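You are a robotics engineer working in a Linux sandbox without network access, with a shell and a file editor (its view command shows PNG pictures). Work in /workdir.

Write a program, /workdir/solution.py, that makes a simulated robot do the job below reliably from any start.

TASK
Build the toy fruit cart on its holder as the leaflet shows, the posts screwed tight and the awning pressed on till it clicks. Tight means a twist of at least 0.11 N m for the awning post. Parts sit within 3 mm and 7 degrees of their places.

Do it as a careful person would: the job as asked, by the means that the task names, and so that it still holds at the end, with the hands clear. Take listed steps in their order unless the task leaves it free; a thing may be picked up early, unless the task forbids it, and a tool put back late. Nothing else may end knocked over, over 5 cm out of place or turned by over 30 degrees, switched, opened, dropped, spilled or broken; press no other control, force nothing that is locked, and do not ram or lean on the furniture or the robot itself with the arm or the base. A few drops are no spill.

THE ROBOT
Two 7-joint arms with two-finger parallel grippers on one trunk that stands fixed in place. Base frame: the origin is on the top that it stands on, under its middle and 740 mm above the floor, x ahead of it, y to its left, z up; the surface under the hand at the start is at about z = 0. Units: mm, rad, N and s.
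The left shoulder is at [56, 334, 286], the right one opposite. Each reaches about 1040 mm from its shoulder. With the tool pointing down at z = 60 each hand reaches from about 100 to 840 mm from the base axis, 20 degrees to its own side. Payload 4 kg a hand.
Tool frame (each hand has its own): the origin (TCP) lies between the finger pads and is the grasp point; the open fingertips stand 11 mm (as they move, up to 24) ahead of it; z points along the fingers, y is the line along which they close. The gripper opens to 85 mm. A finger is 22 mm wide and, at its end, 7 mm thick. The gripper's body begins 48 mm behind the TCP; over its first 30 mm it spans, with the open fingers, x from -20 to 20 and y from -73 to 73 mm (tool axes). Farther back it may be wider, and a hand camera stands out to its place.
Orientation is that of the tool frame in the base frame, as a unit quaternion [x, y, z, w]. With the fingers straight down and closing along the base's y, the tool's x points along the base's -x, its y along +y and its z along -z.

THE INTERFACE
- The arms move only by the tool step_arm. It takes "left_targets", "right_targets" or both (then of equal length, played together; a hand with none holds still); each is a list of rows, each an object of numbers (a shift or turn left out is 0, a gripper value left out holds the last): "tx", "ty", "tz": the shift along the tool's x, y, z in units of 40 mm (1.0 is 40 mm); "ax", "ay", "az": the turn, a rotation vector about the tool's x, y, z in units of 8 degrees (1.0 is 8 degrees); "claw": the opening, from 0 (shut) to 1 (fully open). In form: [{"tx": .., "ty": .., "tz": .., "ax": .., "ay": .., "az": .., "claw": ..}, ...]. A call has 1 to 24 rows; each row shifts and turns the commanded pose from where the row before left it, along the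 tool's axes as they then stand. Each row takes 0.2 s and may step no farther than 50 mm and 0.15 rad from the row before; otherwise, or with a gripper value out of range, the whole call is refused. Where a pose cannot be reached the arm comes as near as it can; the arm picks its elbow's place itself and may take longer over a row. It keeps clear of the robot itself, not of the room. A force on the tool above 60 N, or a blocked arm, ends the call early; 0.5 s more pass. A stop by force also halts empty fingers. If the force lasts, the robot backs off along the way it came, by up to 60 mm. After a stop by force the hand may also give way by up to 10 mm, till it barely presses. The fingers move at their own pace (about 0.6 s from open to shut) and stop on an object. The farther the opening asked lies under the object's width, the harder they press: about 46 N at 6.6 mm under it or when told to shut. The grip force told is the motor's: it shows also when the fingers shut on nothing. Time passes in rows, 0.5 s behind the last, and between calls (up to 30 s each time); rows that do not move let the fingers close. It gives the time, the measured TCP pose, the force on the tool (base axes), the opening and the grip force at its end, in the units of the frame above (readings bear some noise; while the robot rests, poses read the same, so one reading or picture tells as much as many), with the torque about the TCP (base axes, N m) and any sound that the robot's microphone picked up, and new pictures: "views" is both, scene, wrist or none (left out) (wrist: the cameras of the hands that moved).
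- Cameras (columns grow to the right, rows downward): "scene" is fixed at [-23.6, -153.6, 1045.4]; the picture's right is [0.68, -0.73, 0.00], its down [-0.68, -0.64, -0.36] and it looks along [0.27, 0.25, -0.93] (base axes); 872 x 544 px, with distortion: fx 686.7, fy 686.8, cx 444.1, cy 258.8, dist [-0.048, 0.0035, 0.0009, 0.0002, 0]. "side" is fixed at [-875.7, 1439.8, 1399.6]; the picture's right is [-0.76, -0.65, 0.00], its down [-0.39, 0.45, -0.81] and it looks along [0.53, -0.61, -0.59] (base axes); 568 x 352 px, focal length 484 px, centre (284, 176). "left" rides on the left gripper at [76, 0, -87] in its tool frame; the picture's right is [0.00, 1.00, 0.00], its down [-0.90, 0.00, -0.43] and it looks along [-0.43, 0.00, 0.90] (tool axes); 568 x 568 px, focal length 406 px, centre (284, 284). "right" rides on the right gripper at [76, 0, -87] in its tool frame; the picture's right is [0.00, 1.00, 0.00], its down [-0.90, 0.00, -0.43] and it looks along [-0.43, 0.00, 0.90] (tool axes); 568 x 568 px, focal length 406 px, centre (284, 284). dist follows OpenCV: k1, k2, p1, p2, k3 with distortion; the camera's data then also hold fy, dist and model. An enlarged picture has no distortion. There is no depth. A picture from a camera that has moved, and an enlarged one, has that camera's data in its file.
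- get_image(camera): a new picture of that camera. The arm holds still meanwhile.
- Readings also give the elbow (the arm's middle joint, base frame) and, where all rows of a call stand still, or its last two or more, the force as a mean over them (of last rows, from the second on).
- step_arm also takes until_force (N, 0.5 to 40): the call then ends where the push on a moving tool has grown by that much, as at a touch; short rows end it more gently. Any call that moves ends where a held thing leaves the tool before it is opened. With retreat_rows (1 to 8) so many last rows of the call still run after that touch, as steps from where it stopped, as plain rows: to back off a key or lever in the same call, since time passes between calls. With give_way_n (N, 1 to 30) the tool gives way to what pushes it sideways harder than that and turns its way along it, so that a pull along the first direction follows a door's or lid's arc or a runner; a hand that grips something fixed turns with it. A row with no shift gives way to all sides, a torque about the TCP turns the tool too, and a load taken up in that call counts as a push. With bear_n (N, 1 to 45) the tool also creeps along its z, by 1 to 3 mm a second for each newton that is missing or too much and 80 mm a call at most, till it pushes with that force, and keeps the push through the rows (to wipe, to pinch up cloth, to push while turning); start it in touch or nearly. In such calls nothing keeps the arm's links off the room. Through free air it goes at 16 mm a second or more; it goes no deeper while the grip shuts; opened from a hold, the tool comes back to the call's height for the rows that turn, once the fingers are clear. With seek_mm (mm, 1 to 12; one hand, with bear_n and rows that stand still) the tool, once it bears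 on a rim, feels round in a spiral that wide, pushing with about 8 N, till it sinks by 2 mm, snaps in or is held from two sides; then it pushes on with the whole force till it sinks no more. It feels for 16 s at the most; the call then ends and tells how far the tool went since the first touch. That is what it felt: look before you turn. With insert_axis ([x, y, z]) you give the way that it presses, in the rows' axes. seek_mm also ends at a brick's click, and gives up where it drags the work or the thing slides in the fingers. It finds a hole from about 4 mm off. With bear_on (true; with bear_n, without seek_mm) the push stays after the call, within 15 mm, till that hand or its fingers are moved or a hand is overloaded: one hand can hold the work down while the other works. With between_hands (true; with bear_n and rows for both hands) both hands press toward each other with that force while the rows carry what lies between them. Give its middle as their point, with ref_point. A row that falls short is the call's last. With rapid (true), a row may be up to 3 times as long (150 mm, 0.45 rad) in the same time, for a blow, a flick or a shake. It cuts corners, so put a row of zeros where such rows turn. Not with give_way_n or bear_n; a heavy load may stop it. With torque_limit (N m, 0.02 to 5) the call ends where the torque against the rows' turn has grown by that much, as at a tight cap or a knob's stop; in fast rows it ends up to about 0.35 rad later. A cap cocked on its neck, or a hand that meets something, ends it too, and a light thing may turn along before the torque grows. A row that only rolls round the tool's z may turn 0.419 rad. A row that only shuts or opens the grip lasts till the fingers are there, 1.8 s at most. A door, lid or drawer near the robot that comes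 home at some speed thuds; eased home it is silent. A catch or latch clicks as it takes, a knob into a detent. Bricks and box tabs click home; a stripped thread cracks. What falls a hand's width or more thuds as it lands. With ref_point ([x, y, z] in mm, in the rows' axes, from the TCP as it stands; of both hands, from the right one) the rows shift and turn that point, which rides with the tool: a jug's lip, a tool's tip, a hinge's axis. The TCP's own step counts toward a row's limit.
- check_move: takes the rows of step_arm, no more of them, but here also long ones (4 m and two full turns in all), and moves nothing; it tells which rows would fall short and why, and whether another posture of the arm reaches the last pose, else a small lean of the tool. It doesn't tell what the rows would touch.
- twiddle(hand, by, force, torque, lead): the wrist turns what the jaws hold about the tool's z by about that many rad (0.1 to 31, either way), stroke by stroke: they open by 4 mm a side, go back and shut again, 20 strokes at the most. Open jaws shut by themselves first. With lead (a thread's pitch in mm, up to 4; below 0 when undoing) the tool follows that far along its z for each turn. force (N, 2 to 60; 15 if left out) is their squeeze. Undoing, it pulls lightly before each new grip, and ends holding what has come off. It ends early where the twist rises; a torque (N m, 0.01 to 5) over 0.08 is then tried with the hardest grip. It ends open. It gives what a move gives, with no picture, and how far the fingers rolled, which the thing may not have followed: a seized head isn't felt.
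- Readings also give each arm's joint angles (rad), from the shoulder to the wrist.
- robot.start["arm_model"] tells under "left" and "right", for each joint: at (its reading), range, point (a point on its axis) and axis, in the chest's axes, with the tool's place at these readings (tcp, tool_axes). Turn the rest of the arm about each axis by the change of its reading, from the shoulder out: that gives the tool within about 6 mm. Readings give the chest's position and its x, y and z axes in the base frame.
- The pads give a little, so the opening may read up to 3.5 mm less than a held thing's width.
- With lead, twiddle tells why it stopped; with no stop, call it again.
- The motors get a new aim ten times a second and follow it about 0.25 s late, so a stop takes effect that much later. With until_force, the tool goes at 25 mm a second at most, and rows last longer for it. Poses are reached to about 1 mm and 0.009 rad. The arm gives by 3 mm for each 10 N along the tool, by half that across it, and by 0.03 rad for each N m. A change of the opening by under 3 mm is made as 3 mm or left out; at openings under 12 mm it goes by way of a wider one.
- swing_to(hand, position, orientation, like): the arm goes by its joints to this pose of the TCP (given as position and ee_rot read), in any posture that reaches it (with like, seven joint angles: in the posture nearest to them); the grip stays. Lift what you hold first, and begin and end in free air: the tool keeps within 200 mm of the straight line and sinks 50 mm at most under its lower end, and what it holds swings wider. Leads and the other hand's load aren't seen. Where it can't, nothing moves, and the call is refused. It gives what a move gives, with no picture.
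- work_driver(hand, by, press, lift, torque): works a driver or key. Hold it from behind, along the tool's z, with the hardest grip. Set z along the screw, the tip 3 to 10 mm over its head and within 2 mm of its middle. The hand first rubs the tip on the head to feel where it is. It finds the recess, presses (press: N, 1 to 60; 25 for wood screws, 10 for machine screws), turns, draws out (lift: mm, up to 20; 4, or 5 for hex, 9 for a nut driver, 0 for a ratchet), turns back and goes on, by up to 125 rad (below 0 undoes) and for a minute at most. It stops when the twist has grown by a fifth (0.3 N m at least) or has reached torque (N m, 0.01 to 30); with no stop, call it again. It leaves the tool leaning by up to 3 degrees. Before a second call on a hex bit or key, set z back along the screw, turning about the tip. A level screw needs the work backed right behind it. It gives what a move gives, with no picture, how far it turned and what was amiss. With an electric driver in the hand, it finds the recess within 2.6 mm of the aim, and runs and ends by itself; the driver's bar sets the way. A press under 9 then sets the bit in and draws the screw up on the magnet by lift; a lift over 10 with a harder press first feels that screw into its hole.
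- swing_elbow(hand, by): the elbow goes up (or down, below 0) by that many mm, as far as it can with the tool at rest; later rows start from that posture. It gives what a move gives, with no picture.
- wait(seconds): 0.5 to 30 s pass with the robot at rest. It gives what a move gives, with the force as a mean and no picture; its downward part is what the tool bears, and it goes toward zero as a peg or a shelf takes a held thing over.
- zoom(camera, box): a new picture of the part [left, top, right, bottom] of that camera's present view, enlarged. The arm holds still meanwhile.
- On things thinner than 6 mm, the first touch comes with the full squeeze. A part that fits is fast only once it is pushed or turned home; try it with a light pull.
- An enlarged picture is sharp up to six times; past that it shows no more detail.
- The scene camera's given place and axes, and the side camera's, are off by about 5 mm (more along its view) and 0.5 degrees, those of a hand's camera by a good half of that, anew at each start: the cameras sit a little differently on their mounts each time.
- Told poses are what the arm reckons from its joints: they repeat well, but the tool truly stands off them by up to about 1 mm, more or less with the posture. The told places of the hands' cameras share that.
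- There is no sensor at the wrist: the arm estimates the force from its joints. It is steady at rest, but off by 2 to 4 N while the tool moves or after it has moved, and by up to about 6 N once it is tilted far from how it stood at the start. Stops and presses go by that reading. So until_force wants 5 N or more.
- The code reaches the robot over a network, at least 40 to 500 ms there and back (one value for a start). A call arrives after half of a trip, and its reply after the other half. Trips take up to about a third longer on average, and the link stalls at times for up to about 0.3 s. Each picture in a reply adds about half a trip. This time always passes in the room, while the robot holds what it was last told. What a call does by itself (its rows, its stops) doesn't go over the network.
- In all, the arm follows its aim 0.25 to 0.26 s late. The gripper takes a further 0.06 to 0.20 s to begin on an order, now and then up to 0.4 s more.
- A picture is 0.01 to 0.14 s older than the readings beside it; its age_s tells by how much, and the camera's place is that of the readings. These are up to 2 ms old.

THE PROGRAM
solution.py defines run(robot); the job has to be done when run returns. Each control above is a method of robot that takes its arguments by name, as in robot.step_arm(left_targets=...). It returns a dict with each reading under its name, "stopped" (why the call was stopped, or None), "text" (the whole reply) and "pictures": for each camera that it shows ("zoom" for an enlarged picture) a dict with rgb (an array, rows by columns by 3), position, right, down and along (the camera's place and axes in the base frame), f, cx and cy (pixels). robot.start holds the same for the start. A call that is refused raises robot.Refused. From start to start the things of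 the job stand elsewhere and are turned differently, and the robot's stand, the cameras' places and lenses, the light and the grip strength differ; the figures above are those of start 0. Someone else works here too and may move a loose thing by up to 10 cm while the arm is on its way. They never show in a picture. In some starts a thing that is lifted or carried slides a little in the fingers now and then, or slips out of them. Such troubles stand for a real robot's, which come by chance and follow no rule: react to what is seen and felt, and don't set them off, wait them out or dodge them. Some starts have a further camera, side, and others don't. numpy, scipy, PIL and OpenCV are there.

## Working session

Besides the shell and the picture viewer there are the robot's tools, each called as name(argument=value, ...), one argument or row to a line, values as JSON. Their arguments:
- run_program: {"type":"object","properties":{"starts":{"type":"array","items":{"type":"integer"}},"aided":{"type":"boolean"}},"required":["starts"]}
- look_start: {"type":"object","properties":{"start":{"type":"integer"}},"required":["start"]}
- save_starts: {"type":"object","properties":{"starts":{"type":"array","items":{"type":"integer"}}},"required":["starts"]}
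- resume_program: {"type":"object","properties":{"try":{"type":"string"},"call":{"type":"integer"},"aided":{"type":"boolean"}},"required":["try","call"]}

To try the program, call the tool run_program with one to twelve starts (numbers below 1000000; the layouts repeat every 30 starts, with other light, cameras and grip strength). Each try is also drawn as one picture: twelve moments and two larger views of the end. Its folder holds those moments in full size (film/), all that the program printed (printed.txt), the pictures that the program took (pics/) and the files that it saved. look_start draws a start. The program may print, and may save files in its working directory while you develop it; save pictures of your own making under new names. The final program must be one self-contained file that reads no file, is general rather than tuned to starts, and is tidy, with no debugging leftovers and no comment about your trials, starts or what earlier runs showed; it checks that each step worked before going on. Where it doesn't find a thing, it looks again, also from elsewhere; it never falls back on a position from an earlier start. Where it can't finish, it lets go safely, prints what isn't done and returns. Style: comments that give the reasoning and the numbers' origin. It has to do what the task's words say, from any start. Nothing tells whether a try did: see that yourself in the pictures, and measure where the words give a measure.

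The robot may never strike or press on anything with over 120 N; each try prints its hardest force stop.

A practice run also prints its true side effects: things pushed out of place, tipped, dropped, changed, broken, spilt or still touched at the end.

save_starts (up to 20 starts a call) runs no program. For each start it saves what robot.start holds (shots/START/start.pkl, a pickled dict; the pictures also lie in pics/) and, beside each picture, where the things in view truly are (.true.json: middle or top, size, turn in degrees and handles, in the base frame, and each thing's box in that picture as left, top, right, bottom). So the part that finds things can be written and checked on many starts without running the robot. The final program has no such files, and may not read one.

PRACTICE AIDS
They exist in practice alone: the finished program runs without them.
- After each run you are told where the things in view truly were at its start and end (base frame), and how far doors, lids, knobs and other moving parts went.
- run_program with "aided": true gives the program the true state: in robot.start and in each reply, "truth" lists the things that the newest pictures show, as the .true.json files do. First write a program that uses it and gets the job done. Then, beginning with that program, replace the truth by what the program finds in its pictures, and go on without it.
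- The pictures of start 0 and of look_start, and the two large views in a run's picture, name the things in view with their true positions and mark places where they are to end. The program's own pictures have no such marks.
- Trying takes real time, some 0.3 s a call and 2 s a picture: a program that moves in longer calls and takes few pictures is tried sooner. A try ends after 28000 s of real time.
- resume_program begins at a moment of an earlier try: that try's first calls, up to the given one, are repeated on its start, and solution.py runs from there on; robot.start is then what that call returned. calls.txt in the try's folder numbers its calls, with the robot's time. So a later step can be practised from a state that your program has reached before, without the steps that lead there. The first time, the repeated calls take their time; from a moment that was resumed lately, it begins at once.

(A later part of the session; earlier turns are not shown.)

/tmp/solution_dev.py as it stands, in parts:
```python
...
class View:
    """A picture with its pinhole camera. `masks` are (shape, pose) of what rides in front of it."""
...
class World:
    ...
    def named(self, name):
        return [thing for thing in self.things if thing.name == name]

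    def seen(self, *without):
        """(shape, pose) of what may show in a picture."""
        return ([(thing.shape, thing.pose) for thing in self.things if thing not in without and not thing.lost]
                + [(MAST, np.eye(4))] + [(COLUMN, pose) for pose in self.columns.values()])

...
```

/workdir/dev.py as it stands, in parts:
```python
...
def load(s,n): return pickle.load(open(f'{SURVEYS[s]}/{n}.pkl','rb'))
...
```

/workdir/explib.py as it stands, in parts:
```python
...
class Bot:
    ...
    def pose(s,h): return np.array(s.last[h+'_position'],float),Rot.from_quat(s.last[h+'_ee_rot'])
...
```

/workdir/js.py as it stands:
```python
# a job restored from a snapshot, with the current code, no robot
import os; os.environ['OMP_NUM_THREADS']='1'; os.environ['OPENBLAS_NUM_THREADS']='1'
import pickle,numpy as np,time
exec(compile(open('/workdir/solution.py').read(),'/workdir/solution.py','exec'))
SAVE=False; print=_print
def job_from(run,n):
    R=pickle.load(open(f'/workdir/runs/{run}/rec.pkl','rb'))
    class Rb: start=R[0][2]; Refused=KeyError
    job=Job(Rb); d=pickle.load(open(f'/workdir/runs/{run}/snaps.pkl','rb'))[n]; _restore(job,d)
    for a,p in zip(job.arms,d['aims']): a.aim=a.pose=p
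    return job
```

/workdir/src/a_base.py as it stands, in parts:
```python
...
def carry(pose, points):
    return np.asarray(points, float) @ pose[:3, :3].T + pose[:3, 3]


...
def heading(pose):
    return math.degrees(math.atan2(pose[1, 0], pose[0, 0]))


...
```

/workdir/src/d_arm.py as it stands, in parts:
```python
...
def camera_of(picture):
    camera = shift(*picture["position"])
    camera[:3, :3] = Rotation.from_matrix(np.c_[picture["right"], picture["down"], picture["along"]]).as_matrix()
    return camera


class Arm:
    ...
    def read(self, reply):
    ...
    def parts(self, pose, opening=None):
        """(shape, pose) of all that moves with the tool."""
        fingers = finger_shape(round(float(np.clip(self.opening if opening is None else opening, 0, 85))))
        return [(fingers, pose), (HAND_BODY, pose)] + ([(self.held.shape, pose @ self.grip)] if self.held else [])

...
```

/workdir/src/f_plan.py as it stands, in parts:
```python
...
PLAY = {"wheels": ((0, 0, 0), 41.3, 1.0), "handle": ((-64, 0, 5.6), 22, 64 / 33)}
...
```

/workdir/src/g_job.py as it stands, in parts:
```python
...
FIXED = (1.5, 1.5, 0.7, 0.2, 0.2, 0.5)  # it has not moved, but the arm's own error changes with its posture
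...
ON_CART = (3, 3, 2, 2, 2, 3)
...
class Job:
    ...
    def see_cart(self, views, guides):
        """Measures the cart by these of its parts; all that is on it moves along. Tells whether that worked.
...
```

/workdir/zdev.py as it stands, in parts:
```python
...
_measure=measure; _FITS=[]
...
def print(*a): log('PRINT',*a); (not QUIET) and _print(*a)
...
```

```bash
cd /workdir && cat > q25.py <<'EOF'
exec(open('js.py').read())
import sys,recs
A=[]
for run in sys.argv[1:]:
    R=recs.rec(run); S=pickle.load(open(f'runs/{run}/snaps.pkl','rb')); ns=[n for n in S if S[n]['step']==10]
    if not ns: continue
    n=min(ns); job=job_from(run,n); vs=[]
    for i in [i for i in range(n+1) if R[i][2].get('pictures')][-2:]:
        (c,p),=R[i][2]['pictures'].items(); arm=job.arms[c=='right']; arm.read(R[i][2]); vs.append(View(p,camera_of(p)@arm.correction,arm.parts(arm.pose)[:1]))
    holder=job.world.named('holder')[0]; base=_measure(holder.shape,holder.pose,vs,job.world.seen(holder),FIXED,(3,2,1)); job.see_cart(vs,('chassis','deck'))
    tx=round((holder.pose[0,3]+5)/50)*50-5
    row=f"{run[-3:]} holder {base.share:.2f}/{base.count} [{base.pose[0,3]:.1f} {base.pose[1,3]:.1f} {heading(base.pose):.1f}] c{(inv(base.pose)@job.cart)[1,3]:+.1f}/{heading(inv(base.pose)@job.cart):+.1f}"; a=[base.pose[0,3]-tx,heading(base.pose)+90,(inv(base.pose)@job.cart)[1,3]]
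    for t in sorted([t for t in job.world.things if t.name in PLAY],key=lambda t:t.step):
        f=_measure(t.shape,t.pose,vs,job.world.seen(t),ON_CART,(4,2,1)); o=[carry(inv(fr)@f.pose,t.shape.middle)[1] for fr in (base.pose,job.cart)]; a+=o
        row+=f" {t.name[0]} "+'/'.join(f"{x:+.1f}" for x in o)+f"({f.share:.2f})"
    print(row); A.append(a)
print(np.mean(A,0),np.std(A,0))
EOF
timeout 500 python3 q25.py $(ls runs | grep -E "^(048|053|058)_") | cut -c1-200
```

```text
300 holder 0.78/156 [344.2 80.9 -89.8] c+0.1/+0.1 w +1.8/+1.8(0.60) w +1.5/+1.3(0.59) h +0.4/+0.5(0.94)
301 holder 0.62/141 [295.0 -19.7 -90.1] c+0.5/+0.7 w -0.4/-0.4(0.65) w +0.9/-0.3(0.66) h -2.6/-1.8(0.95)
302 holder 0.73/146 [343.5 29.9 -89.9] c+0.1/+0.1 w +0.7/+0.7(0.66) w -0.3/-0.5(0.66) h +0.6/+0.7(0.96)
303 holder 0.79/150 [345.2 -70.4 -90.3] c+0.3/-0.2 w -0.5/-0.9(0.67) w +1.1/+1.1(0.66) h +0.1/-0.6(0.97)
304 holder 0.74/142 [345.0 31.3 -89.9] c+0.3/-0.2 w +1.0/+0.5(0.66) w -0.0/-0.1(0.68) h +0.7/-0.1(0.97)
305 holder 0.65/131 [294.6 -18.6 -89.9] c+0.1/+0.3 w +0.8/+0.9(0.65) w -0.1/-0.5(0.64) h -0.5/-0.1(0.95)
307 holder 0.70/140 [343.6 30.3 -90.0] c+0.3/-0.6 w +1.5/+0.7(0.65) w +0.1/+0.3(0.62) h +1.2/-0.3(0.95)
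308 holder 0.68/139 [295.5 -20.8 -90.0] c+0.2/-0.0 w +1.5/+1.2(0.64) w +1.3/+1.1(0.63) h -0.8/-1.0(0.95)
309 holder 0.63/136 [344.7 30.3 -90.0] c+0.4/+0.6 w +0.2/+0.3(0.63) w +0.7/-0.2(0.63) h -0.8/-0.0(0.94)
310 holder 0.64/134 [293.5 81.3 -89.8] c+0.2/-0.6 w +0.3/-0.4(0.63) w +1.2/+1.5(0.60) h -0.2/-1.5(0.96)
311 holder 0.73/133 [344.1 31.2 -90.3] c+0.3/+0.1 w +0.5/+0.2(0.65) w +1.4/+1.1(0.66) h +0.7/+0.5(0.76)
312 holder 0.74/148 [345.2 30.6 -89.7] c+0.2/-0.1 w -0.0/-0.2(0.63) w +1.0/+0.9(0.65) h +2.2/+1.9(0.87)
313 holder 0.69/142 [244.3 29.7 -89.9] c-0.1/+0.0 w +0.6/+0.7(0.66) w -0.4/-0.3(0.65) h -1.6/-1.4(0.95)
314 holder 0.67/134 [344.6 30.4 -90.0] c+0.1/+0.3 w +0.7/+0.8(0.62) w +1.9/+1.5(0.63) h +0.1/+0.6(0.96)
315 holder 0.69/138 [345.4 29.6 -90.0] c+0.1/-0.1 w +0.3/+0.1(0.65) w +1.9/+1.8(0.66) h -0.5/-0.8(0.96)
316 holder 0.70/139 [345.5 -72.2 -90.0] c+0.2/+0.4 w +1.0/+1.2(0.64) w -0.2/-0.6(0.62) h -0.2/+0.4(0.93)
317 holder 0.74/141 [344.2 30.2 -89.6] c+0.5/-0.1 w +2.0/+1.3(0.59) w +1.5/+1.1(0.61) h +0.6/-0.3(0.95)
318 holder 0.68/135 [294.8 -19.9 -90.1] c+0.2/+0.5 w +0.6/+0.9(0.62) w +0.7/+0.2(0.64) h -0.2/+0.7(0.93)
319 holder 0.70/145 [345.0 -69.7 -90.0] c+0.1/-0.6 w +2.1/+1.4(0.60) w +0.9/+1.3(0.60) h +1.8/+0.5(0.95)
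320 holder 0.65/141 [343.8 29.8 -89.9] c-0.7/-0.5 w -0.5/-0.2(0.68) w -0.4/+0.8(0.66) h -1.3/-1.5(0.77)
321 holder 0.70/142 [344.2 29.0 -90.1] c-0.2/-0.2 w +1.5/+1.6(0.66) w +1.1/+1.5(0.65) h +1.5/+1.2(0.95)
322 holder 0.74/135 [294.4 -20.2 -90.0] c+0.5/+0.2 w +0.4/+0.2(0.66) w +0.7/+0.2(0.64) h +0.5/+0.4(0.92)
323 holder 0.68/129 [344.0 30.0 -90.1] c-0.3/+0.0 w +1.3/+1.7(0.63) w -0.2/+0.1(0.64) h +1.4/+1.8(0.93)
342 holder 0.69/152 [344.6 29.6 -90.0] c+0.6/-0.3 w +1.6/+0.7(0.65) w +1.0/+0.7(0.63) h -0.4/-1.7(0.87)
346 holder 0.76/147 [344.4 -71.5 -90.1] c-0.0/+0.1 w -0.5/-0.4(0.67) w +0.7/+0.7(0.67) h +0.8/+1.0(0.96)
[-0.47  0.02  0.16  0.73  0.58  0.71  0.59  0.13 -0.04] [0.59 0.15 0.28 0.78 0.73 0.7  0.73 1.07 1.04]
```

```bash
cd /workdir && ls && wc -l src/*.py && grep -n "true_up\|def nudge\|ADRIFT\|PLAY\|FIXED" src/*.py
```

```text
a1.py
ba.py
build.py
bv.py
c1.py
c2.py
cases
cs.py
cs2.py
d1.py
d2.py
dev.py
e1.py
e2.py
e3.py
e4.py
e5.py
e6.py
e7.py
ed.py
ex.py
ex2.py
explib.py
final_v1.py
final_v2.py
fitgeo.py
geo.py
grid.py
js.py
lg.sh
m1.py
mkcases.py
mksnap.py
montage.py
o1.py
p1.py
pics
pk.py
q1.py
q10.py
q11.py
q12.py
q13.py
q14.py
q15.py
q16.py
q17.py
q18.py
q19.py
q2.py
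q20.py
q21.py
q22.py
q23.py
q24.py
q25.py
q3.py
q4.py
q5.py
q6.py
q7.py
q8.py
q9.py
r1.py
recs.py
rect.py
refit.py
rp.py
runs
s1.py
s2.py
s3.py
s4.py
sf.py
sg.py
sg2.py
sg3.py
shots
sl.py
sl2.py
sl3.py
solution.py
src
st.sh
start0
t1.py
t10.py
t2.py
t3.py
t4.py
t5.py
t6.py
t7.py
t8.py
t9.py
tc.py
truth.py
tt.py
v
x1.py
x2.py
x3.py
x4.py
x_press.py
x_scan.py
x_self.py
x_survey.py
zdev.py
   230 src/a_base.py
   140 src/b_models.py
   528 src/c_vision.py
   172 src/d_arm.py
   140 src/e_world.py
   286 src/f_plan.py
   670 src/g_job.py
  2166 total
src/f_plan.py:34:PLAY = {"wheels": ((0, 0, 0), 41.3, 1.0), "handle": ((-64, 0, 5.6), 22, 64 / 33)}
src/g_job.py:8:FIXED = (1.5, 1.5, 0.7, 0.2, 0.2, 0.5)  # it has not moved, but the arm's own error changes with its posture
src/g_job.py:19:ADRIFT = 2.1    # mm across the cart: with 1 mm along it and 0.5 mm of doubt, that is near the task's 3 mm
src/g_job.py:556:    def true_up(self, views):
src/g_job.py:562:        base = measure(holder.shape, holder.pose, views, self.world.seen(holder), FIXED, (3, 2, 1))
src/g_job.py:566:            if thing.name in PLAY and thing.nudges < 2:
src/g_job.py:569:                if fit.share > CROWDED and max(np.abs(offs)) > ADRIFT:
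src/g_job.py:575:    def nudge(self, thing, move):
src/g_job.py:577:        spot, half_width, lever = PLAY[thing.name]
src/g_job.py:619:                return not self.true_up(views)
```

```bash
cd /workdir && cat src/g_job.py
```

```text
# ---------------------------------------------------------------- the job

# How far off a pose may be, as three shifts and three turns.
ON_TABLE = (10, 10, 0.7, 0.7, 0.7, 6)
JUST_SEEN = (2, 2, 1, 1.5, 1.5, 2)
AS_GRASPED = (0.35, 0.5, 0.2, 0.7, 0.4, 1)
SLID = (4, 0.5, 4, 0.7, 5, 0.7)         # the pads fix a part along their closing line, but it can slide between them
FIXED = (1.5, 1.5, 0.7, 0.2, 0.2, 0.5)  # it has not moved, but the arm's own error changes with its posture
ON_HOLDER_PINS = (2.5, 2.5, 0.7, 0.4, 0.8, 2)
ON_CART = (3, 3, 2, 2, 2, 3)

# The share of a thing's outline that has to show for a fit to be believed: on the bare table, and between
# the fingers or on the cart, where shade and glare spoil many edges. A wrong pose gets about 0.15 by chance.
IN_THE_OPEN, CROWDED = 0.5, 0.27

# Where a part that met a rim is tried next, in mm from its aim, along and across the cart.
PECKS = [(0, 0), (0, 0.6), (0, -0.6), (0.7, 0), (-0.7, 0), (0.6, 1.1), (-0.6, -1.1), (-0.6, 1.1), (0.6, -1.1)]

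ADRIFT = 2.1    # mm across the cart: with 1 mm along it and 0.5 mm of doubt, that is near the task's 3 mm
PATIENCE = 12   # so many troubles end the job
ROUNDS = 80     # and so do so many attempts at steps: twelve are needed, and a few to clear the way


class Job:
    def __init__(self, robot):
        self.robot = robot
        self.arms = [Arm(robot, "left"), Arm(robot, "right")]
        self.world = World(self.arms)
        self.planner = Planner(self.world, self.arms)
        self.arm = None         # the arm at work; the other one is parked
        self.cart = None        # the cart's frame, as the hand at work last saw it
        self.unsure = False     # something went wrong since the cart was last inspected
        self.inspected = None   # the steps that were still to do then

    # -- getting about

    def park(self):
        """Folds the arm up over its own base, out of the other's way."""
        self.travel(over(320, self.arm.side * 190, 380, self.arm.side * 135))
        self.arm.swing(self.arm.from_polar((-self.arm.side * 12, 170, 660, 0, -60, 180)))
        self.arm = None

    def use(self, arm):
        if arm is not self.arm:
            if self.arm:
                self.park()
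            arm.swing(arm.ready)
            self.arm = arm

    def checked(self, reply):
        """Raises Trouble if the load is gone or the move was cut short."""
        self.check_load(reply)
        if reply["stopped"]:
            raise Trouble(f"a move was stopped: {reply['stopped']}")
        return reply

    def check_load(self, reply):
        arm, thing = self.arm, self.arm.held
        if thing and (arm.opening < 3 or "left the tool" in (reply["stopped"] or "")):
            arm.held, thing.lost = None, True
            raise Trouble(f"the {thing.name} slipped out of the fingers")
        if thing and arm.opening < arm.held_width - 3.5:
            arm.held_width = arm.opening
            raise Trouble(f"the fingers slid to a narrower part of the {thing.name}")

    def travel(self, goal, opening=None, look=False):
        arm = self.arm
        arm.lift_elbow()
        widest = arm.opening if opening is None else max(opening, arm.opening)
        way = self.planner.route(arm, goal, widest)
        if not way:
            raise Trouble("there is no clear way for the hand")
        # The elbow drifts most while the hand leans far, so that such a way is gone piece by piece.
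        while len(way) > 8 and max(tilt(pose @ DOWN) for pose in way) > 30:
            self.checked(arm.play(way[:8], opening))
            arm.lift_elbow(15)
            way = way[8:]
        reply = self.checked(arm.play(way, opening, look))
        if distance(arm.pose, goal)[0] > 8:
            raise Trouble("the arm fell short of its goal")
        return arm.view(reply) if look else None

    def can_look_from(self, pose):
        room = self.planner.room(self.arm, pose, 85, self.world.obstacles(self.arm), (0,))
        return room > 11 and self.planner.route(self.arm, pose, 85)

    def viewpoint(self, spot, z, roll):
        """A pose in reach and clear of things from which the camera looks at about this spot, or None."""
        arm = self.arm
        for inward, lean in product((0, 0.15, 0.3, 0.45), (0, 15)):
            x, y = spot[:2] + inward * (arm.ready[:2, 3] - spot[:2])
            polar = arm.polar(over(x, y, z, 0))
            polar[5] = roll
            # The camera stands 76 mm out and looks 25 degrees inward.
            polar = arm.polar(arm.from_polar(polar) @ shift(0.4 * (z - spot[2]) - 40))
            polar[1], polar[4], polar[5] = np.clip(polar[1], 250, 620), lean * np.sign(400 - polar[1]), roll
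            pose = arm.from_polar(polar)
            if self.can_look_from(pose):
                return pose
        return None

    def look_round(self, spot, z, rolls=(60, 180, 300)):
        """Pictures of a spot from several sides."""
        poses = (self.viewpoint(spot, z, roll) for roll in rolls)
        return [self.travel(pose, 85, look=True) for pose in poses if pose is not None]

    def look_everywhere(self):
        """Yields one spot on the table after another, with pictures of it."""
        for arm in sorted(self.arms, key=lambda arm: arm is not self.arm):
            self.use(arm)
            for x, y in ((300, 60), (450, 150), (450, 400), (200, 450), (120, 150)):
                spot = np.array([x, arm.side * y, 0.0])
                views = self.look_round(spot, 330, (100, 260))
                if views:
                    yield spot, views

    # -- finding things

    def survey(self):
        """Each hand looks ahead, at its far corner, outward, back and inward; then the scene camera has a free view."""
        views = []
        for arm in sorted(self.arms, key=lambda arm: abs(arm.pose[1, 3])):
            arm.rise(390 - arm.pose[2, 3], 35, opening=85)
            self.use(arm)
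            for x, y, yaw in ((290, 200, 0), (420, 300, 40), (330, 200, 90), (330, 170, 180), (380, 270, 270)):
                views.append(self.travel(over(x, arm.side * y, 380, arm.side * yaw), look=True))
            self.park()
        picture = self.robot.get_image(camera="scene")["pictures"]["scene"]
        views.append(View(picture, camera_of(picture)))
        self.world.find_table(views)
        missing, more = self.world.take_stock(views), self.look_everywhere()
        while missing:
            _, views = next(more, (None, None))
            if views is None:
                raise Trouble("not found: " + ", ".join(missing))
            missing = self.world.take_stock(views)

    def calibrate(self):
        """Looks at the holder from three sides, for the camera's true seat and the holder's handle end."""
        arm, holder = self.arm, self.world.named("holder")[0]
        views = []
        for yaw, z in ((90, 250), (90, 140), (180, 170), (270, 140), (270, 250)):
            pose = over(*holder.pose[:2, 3], z, arm.side * yaw) @ shift(0.3 * (z - 100) - 10)
            views.append(self.travel(pose, 85, look=True))
        arm.correction, pose = calibrate(holder.shape, holder.pose, views, self.world.seen(holder))
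        holder.pose = max(pose, pose @ turn(z=180), key=lambda pose: sum(lettering(view, pose) for view in views))
        self.cart = holder.pose @ ON_HOLDER

    def sight(self, thing, view):
        """Measures a loose thing where it was last known. Tells whether it is there."""
        others, z = self.world.seen(thing), thing.pose[2, 3]
        level = min(standing(thing.name)[2, 3], resting(thing.shape)[2, 3], key=lambda level: abs(level - z))
        if tilt(thing.pose) < 5 and abs(z - level) < 3:
            pose = shift(*thing.pose[:2, 3], level) @ turn(z=heading(thing.pose))
            fit = measure(thing.shape, pose, [view], others, ON_TABLE, (18, 3, 1.5, 1))
        else:
            fit = measure(thing.shape, thing.pose, [view], others, JUST_SEEN, (3, 2, 1))
        if thing.name in NEAR_TWINS:
            twin = measure(thing.shape, fit.pose @ turn(z=NEAR_TWINS[thing.name]), [view], others, JUST_SEEN, (2, 1, 1))
            fit = max(fit, twin, key=lambda fit: fit.score)
        if fit.share > IN_THE_OPEN:
            thing.put(fit.pose)
        return fit.share > IN_THE_OPEN

    def find_near(self, thing, spot):
        """Looks for a thing all round a spot, whichever way up it lies. Tells whether it was found."""
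        views = self.look_round(spot * (1, 1, 0), 230)
        others = self.world.seen(thing)
        fits = self.world.tumbled(thing, views).fits(spot, LYING.get(thing.name, [])) if len(views) > 1 else []
        fits.append(measure(thing.shape, thing.pose, views, others, ON_CART, (4, 2, 1)))    # it may not have gone far
        for pose in self.world.look_for(thing.name, views, without=[thing], near=spot) if views else ():
            fits += [measure(thing.shape, pose @ turn(z=yaw), views, others, (3, 3, 2, 3, 3, 5), (4, 2, 1))
                     for yaw in {0, NEAR_TWINS.get(thing.name, 0)}]
        # A flat part's outline also fits upside down, sunk in the table; and an all but hidden pose proves nothing.
        fits = [fit for fit in fits if bottom(thing.shape, fit.pose) > -2.5
                and fit.count > 0.035 * len(views) * len(thing.shape.edges)]
        fit = max(fits, key=lambda fit: fit.score, default=None)
        if fit and fit.share > IN_THE_OPEN:
            thing.put(fit.pose)
            thing.failures = []
        return not thing.lost

    def find_again(self, thing):
        """Looks for a thing that was dropped or moved: first near its last place, then all over the table."""
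        if self.find_near(thing, thing.middle):
            return
        for spot, views in self.look_everywhere():
            spot = self.world.tumbled(thing, views).lump(spot)
            if spot is not None and self.world.on_table(spot) and self.find_near(thing, spot):
                return
        raise Trouble(f"the {thing.name} cannot be found")

    def see_load(self, view):
        """Measures how the part sits in the fingers. Tells whether that worked.

        One picture tells a small thing's distance poorly. So the part is taken to sit about as it was
        grasped, unless its edges fit clearly better where it has slid or swung to between the pads."""
        arm, thing = self.arm, self.arm.held
        others, pads = self.world.seen(thing), arm.pose @ shift(z=tip_reach(arm.held_width) - 6)

        def swung(angle):
            pose = pads @ turn(y=angle) @ inv(pads) @ thing.pose
            return measure(thing.shape, pose, [view], others, SLID, (10, 2, 1, 1), arm.pose)

        firm = measure(thing.shape, thing.pose, [view], others, AS_GRASPED, (3, 2, 1, 1), pads)
        fits = [swung(0)]
        if max(firm.share, fits[0].share) < 0.5:
            fits += [fit for s in BOTH for angle in (12, 25, 40, 55, 70) if (fit := swung(s * angle)).share > 0.6]
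        fit = max(fits, key=lambda fit: fit.score)
        # The sign's printed border mimics its edges; only its true outline counts as proof.
        if fit.score < 1.25 * firm.score or thing.name == "sign" and fit.count < 1.2 * firm.count:
            fit = firm
        if fit.share > CROWDED:
            arm.grip, thing.pose = inv(arm.pose) @ fit.pose, fit.pose
        return fit.share > CROWDED

    def see_cart(self, views, guides):
        """Measures the cart by these of its parts; all that is on it moves along. Tells whether that worked.

        Each fit starts afresh from the holder, which is fixed, so that a poor one does not mislead the next."""
        holder = self.world.named("holder")[0]
        members = [thing for thing in self.world.things if thing.name in guides and (thing.on_cart or thing is holder)]
        level = shift(*holder.pose[:2, 3]) @ turn(z=heading(holder.pose)) @ ON_HOLDER
        fit = measure(guide_shape(guides), level, views, self.world.seen(*members), ON_HOLDER_PINS, (8, 2, 1, 1))
        if fit.share > CROWDED:
            for thing in self.world.things:
                if thing.on_cart:
                    thing.pose = fit.pose @ inv(self.cart) @ thing.pose
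            self.cart = fit.pose
        return fit.share > CROWDED

    def place_of(self, thing, step):
        """The step's place, turned as nearly as may be like the thing."""
        return min((self.cart @ step.place @ turn(z=yaw) for yaw in SYMMETRY.get(thing.name, (0, 180))),
                   key=lambda place: distance(place, thing.pose)[1])

    def in_place(self, thing, step, above=0.0):
        """Is the thing in the step's place, or up to so much above it? The task allows 3 mm and 7 degrees."""
        off = untwist(inv(self.place_of(thing, step)) @ thing.pose)
        off[2] = max(off[2] - above, 0)     # it cannot be lower than its seat, though it may seem so
        off[5] *= thing.name != "post"
        return norm(off[:3]) < 2.7 and norm(off[3:]) < 6.5

    def sits_right(self, thing, step, views):
        """Measures a part that should be in the step's place. Tells whether it is."""
        fit = measure(thing.shape, self.place_of(thing, step), views, self.world.seen(thing), ON_CART, (4, 2, 1))
        thing.put(fit.pose)
        return fit.share > CROWDED and self.in_place(thing, step)

    # -- taking and putting down

    def take(self, thing, hold):
        """Looks and grasps. Returns False if the look calls for a new plan."""
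        self.use(hold.arm)
        arm, planned = hold.arm, thing.pose
        thing.failures.append(hold)
        pose = lifted(hold.tool(planned), hold.look_height(thing, planned))
        if not self.sight(thing, self.travel(pose, hold.opening, look=True)):
            thing.lost = True
            self.find_again(thing)
            return False
        if thing.name == "post":
            thing.pose = thing.pose @ turn(z=heading(inv(thing.pose) @ planned))
        mm, degrees = distance(planned, thing.pose)
        if mm > 15 or degrees > 12 or self.planner.room_to_take(thing, thing.pose, hold) < 1:
            thing.failures.pop()
            return False
        tool, top = hold.tool(thing.pose), hold.look_height(thing, thing.pose)
        self.checked(arm.line(lifted(tool, top - 13)))
        arm.line(tool, 4, until_force=10)
        if arm.pose[2, 3] > tool[2, 3] + 2:
            arm.rise(top)
            raise Trouble(f"the fingers met something on their way to the {thing.name}")
        arm.open_to(0)
        if not -3 < arm.opening - hold.grip.width < 1.5:
            width = arm.opening
            arm.open_to(max(hold.opening, width + 6))
            arm.rise(top)
            raise Trouble(f"the fingers closed to {width:.1f} mm on the {thing.name}")
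        # The pads have centred it between them and squared it up.
        arm.held, arm.held_width, arm.grip = thing, arm.opening, inv(arm.pose) @ thing.pose
        arm.grip[1, 3] = (inv(tool) @ thing.pose)[1, 3]
        return True

    def lift(self):
        """Slowly and straight up, out of whatever the thing stands in."""
< truncated lines 287-378 >
...ng the table: the fingertips grip it better than the table does."""
        plan = self.planner.drag(thing)
        if plan:
            arm, tool, move = plan
            self.use(arm)
            self.travel(lifted(tool, 25), 0)
            arm.line(lifted(tool, -6), 2, until_force=6)
            downward = {"bear_n": 10, "insert_axis": (-arm.aim[2, :3]).tolist()}
            arm.play([arm.aim] * 4, **downward)
            self.checked(arm.line(move @ arm.aim, 4, **downward))
            thing.pose = move @ thing.pose
            arm.rise(25, 5)

    # -- fitting

    def aim(self, step, hold):
        """Brings the part to just over its place, by a picture of both it and the cart. Returns its goal."""
        arm, thing = self.arm, self.arm.held
        spin = self.planner.goal_for(thing, hold, arm.grip, step, self.cart)
        if spin is None:
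            raise Trouble(f"the {thing.name} cannot be fitted as it is held")
        clear = step.entry + step.skirt + 20       # it passes over the cart even if it slides down in the fingers
        above = lifted(self.cart @ step.place @ spin, clear)
        obstacles = self.world.obstacles(arm)
        sides = [shift(*self.cart[:3, 1] * s * step.aside) @ lifted(above, rise) @ inv(arm.grip)
                 for rise in (0, 25, 50) for s in BOTH]
        sides.sort(key=lambda pose: (-clearance(arm.parts(pose), obstacles, 10), distance(pose, arm.pose)[0]))
        usable = (pose for pose in sides
                  if self.planner.reaches(arm, pose) and self.planner.route(arm, pose, arm.opening))
        for beside in islice(usable, 2):
            view = self.travel(beside, look=True)
            if self.see_load(view) and self.see_cart([view], step.guides):
                break
        else:
            raise Trouble(f"the {thing.name} or its place does not show as it should")
        goal = self.cart @ step.place @ spin
        self.checked(arm.line(lifted(goal, clear) @ inv(arm.grip), 12))
        reply = arm.line(lifted(goal, step.entry + 7) @ inv(arm.grip), 5, look=True, until_force=12)
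        self.see_load(arm.view(self.checked(reply)))
        self.checked(arm.line(lifted(goal, step.entry + 3) @ inv(arm.grip), 3))
        return goal

    def wriggle(self, goal, height):
        """Circles while the load sinks onto a rim at this height above its goal, so that it slips over."""
        arm = self.arm
        self.checked(arm.line(lifted(goal, height + 1) @ inv(arm.grip), 3))
        spiral = [shift(*carry(turn(z=40 * k), (min(0.4 + k / 18, 1.6), 0, height - 1 - k / 14))) for k in range(36)]
        self.checked(arm.play([step @ goal @ inv(arm.grip) for step in spiral + [shift(z=height - 4)]]))

    def went_along(self, goal, slack):
        """Has the load come down to this pose? One that catches at an end swings in the fingers before it is felt."""
        self.see_load(self.arm.view())
        off = untwist(inv(goal) @ self.arm.held.pose)
        return off[2] < slack + 1.5 and norm(off[3:5]) < 4

    def insert(self, step, goal, pecks):
        """Lowers the part into its place. Where it meets the rim, it is raised and tried a little to one side."""
        arm, slack = self.arm, step.entry - 3 if step.name in FASTENED else 2.5
        short = step.entry - 9 if step.name == "handle" else 0      # the handle goes over the stud first
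        for count, peck in enumerate(islice(pecks, 5)):
            aim = shift(*self.cart[:3, :2] @ peck) @ goal
            if count:
                self.checked(arm.rise(max(aim[2, 3] + step.entry + 3 - arm.held.pose[2, 3], 1), 2))
            if any(peck):
                self.checked(arm.line(lifted(aim, step.entry + 3) @ inv(arm.grip), 2))
            # The force reading is noisy, so that one stop alone proves nothing.
            if any(self.lower(lifted(aim, short)) < slack for _ in range(2)):
                break
        else:
            return False
        if short and self.went_along(lifted(aim, short - 2.5), slack):
            # Its eye has 0.5 mm of play on the square boss, and a miss would tip the cart before it is felt.
            self.wriggle(aim, 16.5)
            if not any(self.lower(aim, force) < slack for force in (6, 9)):
                return False
        return self.went_along(goal, slack)

    def screw(self, goal):
        """Turns the post down its stud until the twist has twice risen well past the task's 0.11 N m."""
        arm, thing = self.arm, self.arm.held
        (x, y), yaw, last_joint = thing.pose[:2, 3], heading(arm.pose @ DOWN), arm.last_joint
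        arm.held, stops = None, 0
        arm.open_to(arm.held_width + 8)
        for _ in range(9):
            arm.unwind(over(x, y, arm.pose[2, 3], yaw), last_joint)     # the strokes drift off the axis
            if stops == 2:
                break
            reply = arm.order(self.robot.twiddle, by=9, force=15, lead=1.25, torque=0.2)
            tight = "torque asked for" in (reply["stopped"] or "")
            stops = 0 if not tight else stops + 1 if reply["fingers rolled"] < 1 else 1
        arm.held, arm.grip = thing, inv(arm.pose) @ goal
        return stops == 2

    def press(self, home):
        """Bears down on the awning, harder and harder, until its catch is heard. Tells whether it was.

        `home` is the tool's pose when that is done. The fingers can slide 2 mm farther, down to the ridge."""
        arm, clicked = self.arm, False
        for force in (15, 22, 30, 38, 45, 45):
            reply = self.checked(arm.play([arm.aim] * 6, bear_n=force))
            clicked = any(sound in (reply.get("heard") or "") for sound in ("snap", "click"))
            if clicked:
                break
            if arm.pose[2, 3] < home[2, 3] - 5:
                self.checked(arm.rise(25, 3))
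                raise Trouble("the awning gives way, so it is not on its posts")
        arm.play([arm.aim] * 6, bear_n=7)       # eases off, to just above the force reading's error
        return clicked

    def bring(self, step, hold):
        """Carries the part from where it was grasped into its place. Returns that place."""
        arm, pecks = self.arm, cycle(PECKS)
        self.lift()
        for _ in range(4):
            goal = self.aim(step, hold)
            if self.insert(step, goal, pecks):
                return goal
            short = bottom(arm.held.shape, lifted(goal, step.entry + 8)) - bottom(arm.held.shape, arm.held.pose)
            self.checked(arm.rise(max(short, 5), 3))
        raise Trouble(f"the {step.name} does not go in")

    def fit(self, number):
        """Does one of the leaflet's steps, or something towards it."""
        step = STEPS[number]
        loose = [thing for thing in self.world.named(step.name) if not thing.on_cart]
        started = [thing for thing in loose if step.name in FASTENED and self.in_place(thing, step, step.entry - 5)]
        (_, hold), thing = min([(self.direct_hold(thing, thing.pose, step, self.arm), thing)
                                for thing in started or [thing for thing in loose if self.in_the_way(thing)] or loose],
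                               key=lambda option: option[0][0])
        # With the hand leaning far, the camera sees the cart too flatly: a part is rather taken anew elsewhere.
        if hold is None or abs(hold.lean) > 32 and not thing.laid_at:
            return self.move_aside(thing, step)
        if not self.take(thing, hold):
            return
        goal = self.place_of(thing, step) if started else self.bring(step, hold)
        fast = step.name not in FASTENED or (self.screw(goal) if step.name == "post" else self.press(hold.tool(goal)))
        seated = self.sits_right(thing, step, [self.let_go(RELEASE)])
        # A second look decides about a part that does not show well from here.
        if not (fast and (seated or self.sits_right(thing, step, self.look_at_cart()))):
            thing.lost = True
            raise Trouble(f"the {thing.name} is not home")
        thing.step = number

    # -- the whole

    def in_the_way(self, thing):
        """Is it a loose part that lies where the cart is to stand?"""
        return (thing.name in GRIPS and not thing.on_cart
                and clearance([(thing.shape, thing.pose)], [(CART_ZONE, self.cart)]) < 4)

    def steps_to_do(self):
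        return sorted(set(range(len(STEPS))) - {thing.step for thing in self.world.things})

    def look_at_cart(self):
        """Measures the cart in pictures from both its sides, and returns them."""
        fitted = [thing for thing in self.world.things if thing.on_cart]
        top = max([thing.top for thing in fitted] + [60])
        poses = (self.cart @ turn(z=90 * s) @ shift(-0.45 * top - 35, 0, top + 60) @ DOWN for s in BOTH)
        views = [self.travel(pose, 85, look=True) for pose in poses if self.can_look_from(pose)]
        # The sign is judged by the awning: so high up, half a degree of error at the chassis makes over 1 mm.
        names = {thing.name for thing in fitted}
        self.see_cart(views, tuple(sorted(names & {"awning"} or names & {"chassis", "deck"} or {"holder"})))
        return views

    def inspect(self):
        """Checks the parts that only lie on the cart and are not yet shut in, and returns the pictures.

        What has shifted counts as loose."""
        fitted = [thing for thing in self.world.things if thing.on_cart]
        shut = max([thing.step + (thing.name in FASTENED) for thing in fitted if thing.name in LIDS + FASTENED] + [0])
        free = [thing for thing in fitted if thing.step >= shut]
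        views = self.look_at_cart() if free else []
        for thing in free:
            if views and not self.sits_right(thing, STEPS[thing.step], views):
                thing.step, thing.lost = None, True
        self.find_lost()
        return views

    def true_up(self, views):
        """Pushes back a wheel set or the handle that is not far short of 3 mm off. Tells whether there was one.

        Screwing shakes them about within their play, which adds to that of the chassis on the holder's pins.
        They are brought midway between the middle lines of holder and chassis."""
        holder = self.world.named("holder")[0]
        base = measure(holder.shape, holder.pose, views, self.world.seen(holder), FIXED, (3, 2, 1))
        if base.share < CROWDED or not self.see_cart(views, ("chassis", "deck")):
            return False
        for thing in self.world.things:
            if thing.name in PLAY and thing.nudges < 2:
                fit = measure(thing.shape, thing.pose, views, self.world.seen(thing), ON_CART, (4, 2, 1))
                offs = [carry(inv(frame) @ fit.pose, thing.shape.middle)[1] for frame in (base.pose, self.cart)]
                if fit.share > CROWDED and max(np.abs(offs)) > ADRIFT:
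                    thing.pose, thing.nudges = fit.pose, thing.nudges + 1
                    self.nudge(thing, -np.mean(offs) * self.cart[:3, 1])
                    return True
        return False

    def nudge(self, thing, move):
        """Pushes a part across the cart with the shut fingers, the hand leaning back to clear the awning."""
        spot, half_width, lever = PLAY[thing.name]
        way = unit(move)
        side = shift(*carry(thing.pose, spot) - half_width * way) @ turn(z=math.degrees(math.atan2(way[1], way[0])))
        for arm, lean, flip in product(sorted(self.arms, key=lambda arm: arm is not self.arm), (24, 32, 40), (0, 180)):
            touch = side @ turn(y=-lean) @ shift(-11) @ turn(z=flip) @ DOWN @ shift(z=-tip_reach(0))
            start, end = shift(*-25 * way) @ touch, shift(*lever * move) @ touch
            if all(self.planner.room(arm, pose, 0, self.world.obstacles(arm, thing), (0,)) > 5 for pose in (start, end)):
                self.use(arm)
                arm.open_to(0)
                self.travel(start)
                self.checked(arm.line(shift(*-6 * way) @ touch, 4, until_force=10))
                arm.line(end, 1.5, until_force=8)
                self.checked(arm.line(start, 6))
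                return

    def find_lost(self):
        for thing in self.world.things:
            if thing.lost:
                self.find_again(thing)
                for number in self.steps_to_do():
                    if STEPS[number].name == thing.name not in FASTENED and self.in_place(thing, STEPS[number]):
                        thing.step = number

    def put_down(self):
        """Frees the hand."""
        arm, thing = self.arm, self.arm.held
        if thing:
            attitudes = [turn()] + LYING.get(thing.name, []) + HEAD_DOWN.get(thing.name, [])
            place = self.spot_for(thing, arm, arm.grip, arm.opening + 10, attitudes)
            if place is None:
                raise Trouble(f"there is no room to put the {thing.name} down")
            self.set_down(place)

    def advance(self):
        """Does the next thing that needs doing. Tells whether the cart is complete."""
        self.put_down()
        self.find_lost()
        to_do = self.steps_to_do()
        if self.unsure or not to_do or STEPS[to_do[0]].name in LIDS and to_do != self.inspected:
            views = self.inspect()
            self.unsure, self.inspected, to_do = False, to_do, self.steps_to_do()
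            if not to_do:
                return not self.true_up(views)
        thing = next(filter(self.in_the_way, self.world.things), None)
        if thing and (thing.name != STEPS[to_do[0]].name or to_do[0] == 0):
            self.move_aside(thing)
        else:
            self.fit(to_do[0])
        return False

    def work(self):
        troubles = 0
        for _ in range(ROUNDS):
            try:
                if self.advance():
                    return
            except (Trouble, self.robot.Refused) as trouble:
                print("Trouble:", trouble)
                troubles, self.unsure = troubles + 1, True
                if troubles == PATIENCE:
                    break
        raise Trouble("too much went wrong")

    def build(self):
        self.survey()
        for arm in reversed(self.arms):
            self.use(arm)
            self.calibrate()
        self.work()

    def stand_back(self):
        """Puts down what the hand holds, if need be right where it is, and takes the hand away."""
        arm = self.arm

        def give_up_load():
            if arm.held:
                arm.line(lifted(arm.pose, 25 - arm.pose[2, 3]), 5, until_force=6)
                self.let_go(10)

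        for action in (self.put_down, give_up_load, self.park) if arm else ():
            try:
                action()
            except (Trouble, self.robot.Refused) as trouble:
                print("Trouble:", trouble)


def run(robot):
    job = Job(robot)
    try:
        job.build()
        print("The cart is built.")
    except (Trouble, robot.Refused) as trouble:
        print(f"Stopped, as {trouble}. Not fitted:", ", ".join(STEPS[number].name for number in job.steps_to_do()))
    job.stand_back()
```

```bash
cd /workdir && sed -n 283,382p src/g_job.py
```

```text
        return True

    def lift(self):
        """Slowly and straight up, out of whatever the thing stands in."""
        self.checked(self.arm.rise(18, 4))

    def let_go(self, spare):
        """Opens the fingers, draws them up and returns a picture of what they left."""
        arm, thing = self.arm, self.arm.held
        arm.held, thing.failures = None, []
        arm.open_to(max(arm.held_width + spare, 13))
        arm.rise(8, 4)
        return arm.view(arm.rise(max(10, thing.top - arm.pose[2, 3] + 50), 15, look=True))

    def free_spots(self, thing, attitude):
        """Poses of a thing on free table, near both to it and to the cart."""
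        obstacles = self.world.seen(thing) + self.world.walls + [(CART_ZONE, self.cart)]
        spots = np.array(list(product(np.arange(120, 520, 30), np.arange(-420, 421, 30), [0])))
        spots = [spot for spot in spots
                 if self.world.on_table(spot, 100) and all(norm(spot - old) > 50 for old in thing.laid_at)]
        spots.sort(key=lambda spot: norm(spot - thing.middle) + 0.5 * norm(spot - self.cart[:3, 3]))
        places = (shift(*spot) @ turn(z=heading(self.cart) + yaw) @ resting(thing.shape, attitude)
                  for spot in spots for yaw in range(0, 360, 45))
        return (place for place in places if clearance([(thing.shape, place)], obstacles) > 25)

    def spot_for(self, thing, arm, grip, opening, attitudes, step=None):
        """A free spot on which the thing can be set down as it sits in the tool, and then be got on with."""
        def allows(attitude, grip, opening, slant):
            tool = resting(thing.shape, attitude) @ inv(grip)
            return tilt(tool @ DOWN) < slant and off_the_table(tool, opening)

        def promising(place):
            if tilt(place) < 1:
                return step is None or self.direct_hold(thing, place, step, arm, 30)[1]
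            better = [turn()] if tilt(place) < 135 else LYING[thing.name]
            return self.planner.best_hold(thing, place, arm, lambda hold, grip: any(
                allows(attitude, grip, hold.opening, SLANT - 4) for attitude in better), 100)[1]

        obstacles = self.world.obstacles(arm, thing)
        for attitude in attitudes:
            if allows(attitude, grip, opening, SLANT):
                roomy = (place for place in islice(self.free_spots(thing, attitude), 300)
                         if self.planner.room(arm, place @ inv(grip), opening, obstacles, (0, 30, 70)) > 8)
                for place in filter(promising, islice(roomy, 40)):
                    return place
        return None

    def direct_hold(self, thing, pose, step, busy, limit=np.inf):
        """The best hold that serves both to take the thing and to fit it, with its cost."""
        def suits(hold, grip):
            return (hold.grip.steady and not hold.pitch
                    and self.planner.goal_for(thing, hold, grip, step, self.cart) is not None)

        return self.planner.best_hold(thing, pose, busy, suits, limit)

    def lower(self, goal, force=6):
        """Lowers the load till it bears on something. Returns how far it then is above its goal."""
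        arm = self.arm
        self.check_load(arm.line(lifted(goal, -2.5) @ inv(arm.grip), 2, until_force=force))
        return arm.held.pose[2, 3] - goal[2, 3]

    def set_down(self, place):
        arm, thing = self.arm, self.arm.held
        self.see_load(self.travel(lifted(place, 20) @ inv(arm.grip), look=True))
        if self.lower(place) > 2:
            self.lower(place, 9)
        thing.laid_at.append(thing.middle * (1, 1, 0))
        thing.lost = not self.sight(thing, self.let_go(10))

    def move_aside(self, thing, step=None):
        """Moves a thing to a free spot: out of the cart's way, or to where it can be held for its step.

        What has fallen over is set upright, by a quarter turn at a time. Where the hand has no room
        to lean for that, it is first laid elsewhere just as it lies."""
        places = {}

        def suits(hold, grip):
            places[hold] = self.spot_for(thing, hold.arm, grip, hold.opening, *wish)
            return places[hold] is not None

        for wish in [([turn()], step), ([turn()],)] + [(ways.get(thing.name, []),) for ways in (LYING, HEAD_DOWN)]:
            _, hold = self.planner.best_hold(thing, thing.pose, self.arm, suits)
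            if hold:
                if self.take(thing, hold):
                    self.lift()
                    self.set_down(places[hold])
                return
        try:
            self.draw_out(thing)
        finally:
            thing.lost = True       # a second look may show it otherwise
            thing.laid_at.append(thing.middle * (1, 1, 0))
        raise Trouble(f"there was no room to take the {thing.name}")

    def draw_out(self, thing):
        """Slides a thing that is hemmed in along the table: the fingertips grip it better than the table does."""
        plan = self.planner.drag(thing)
        if plan:
            arm, tool, move = plan
            self.use(arm)
```

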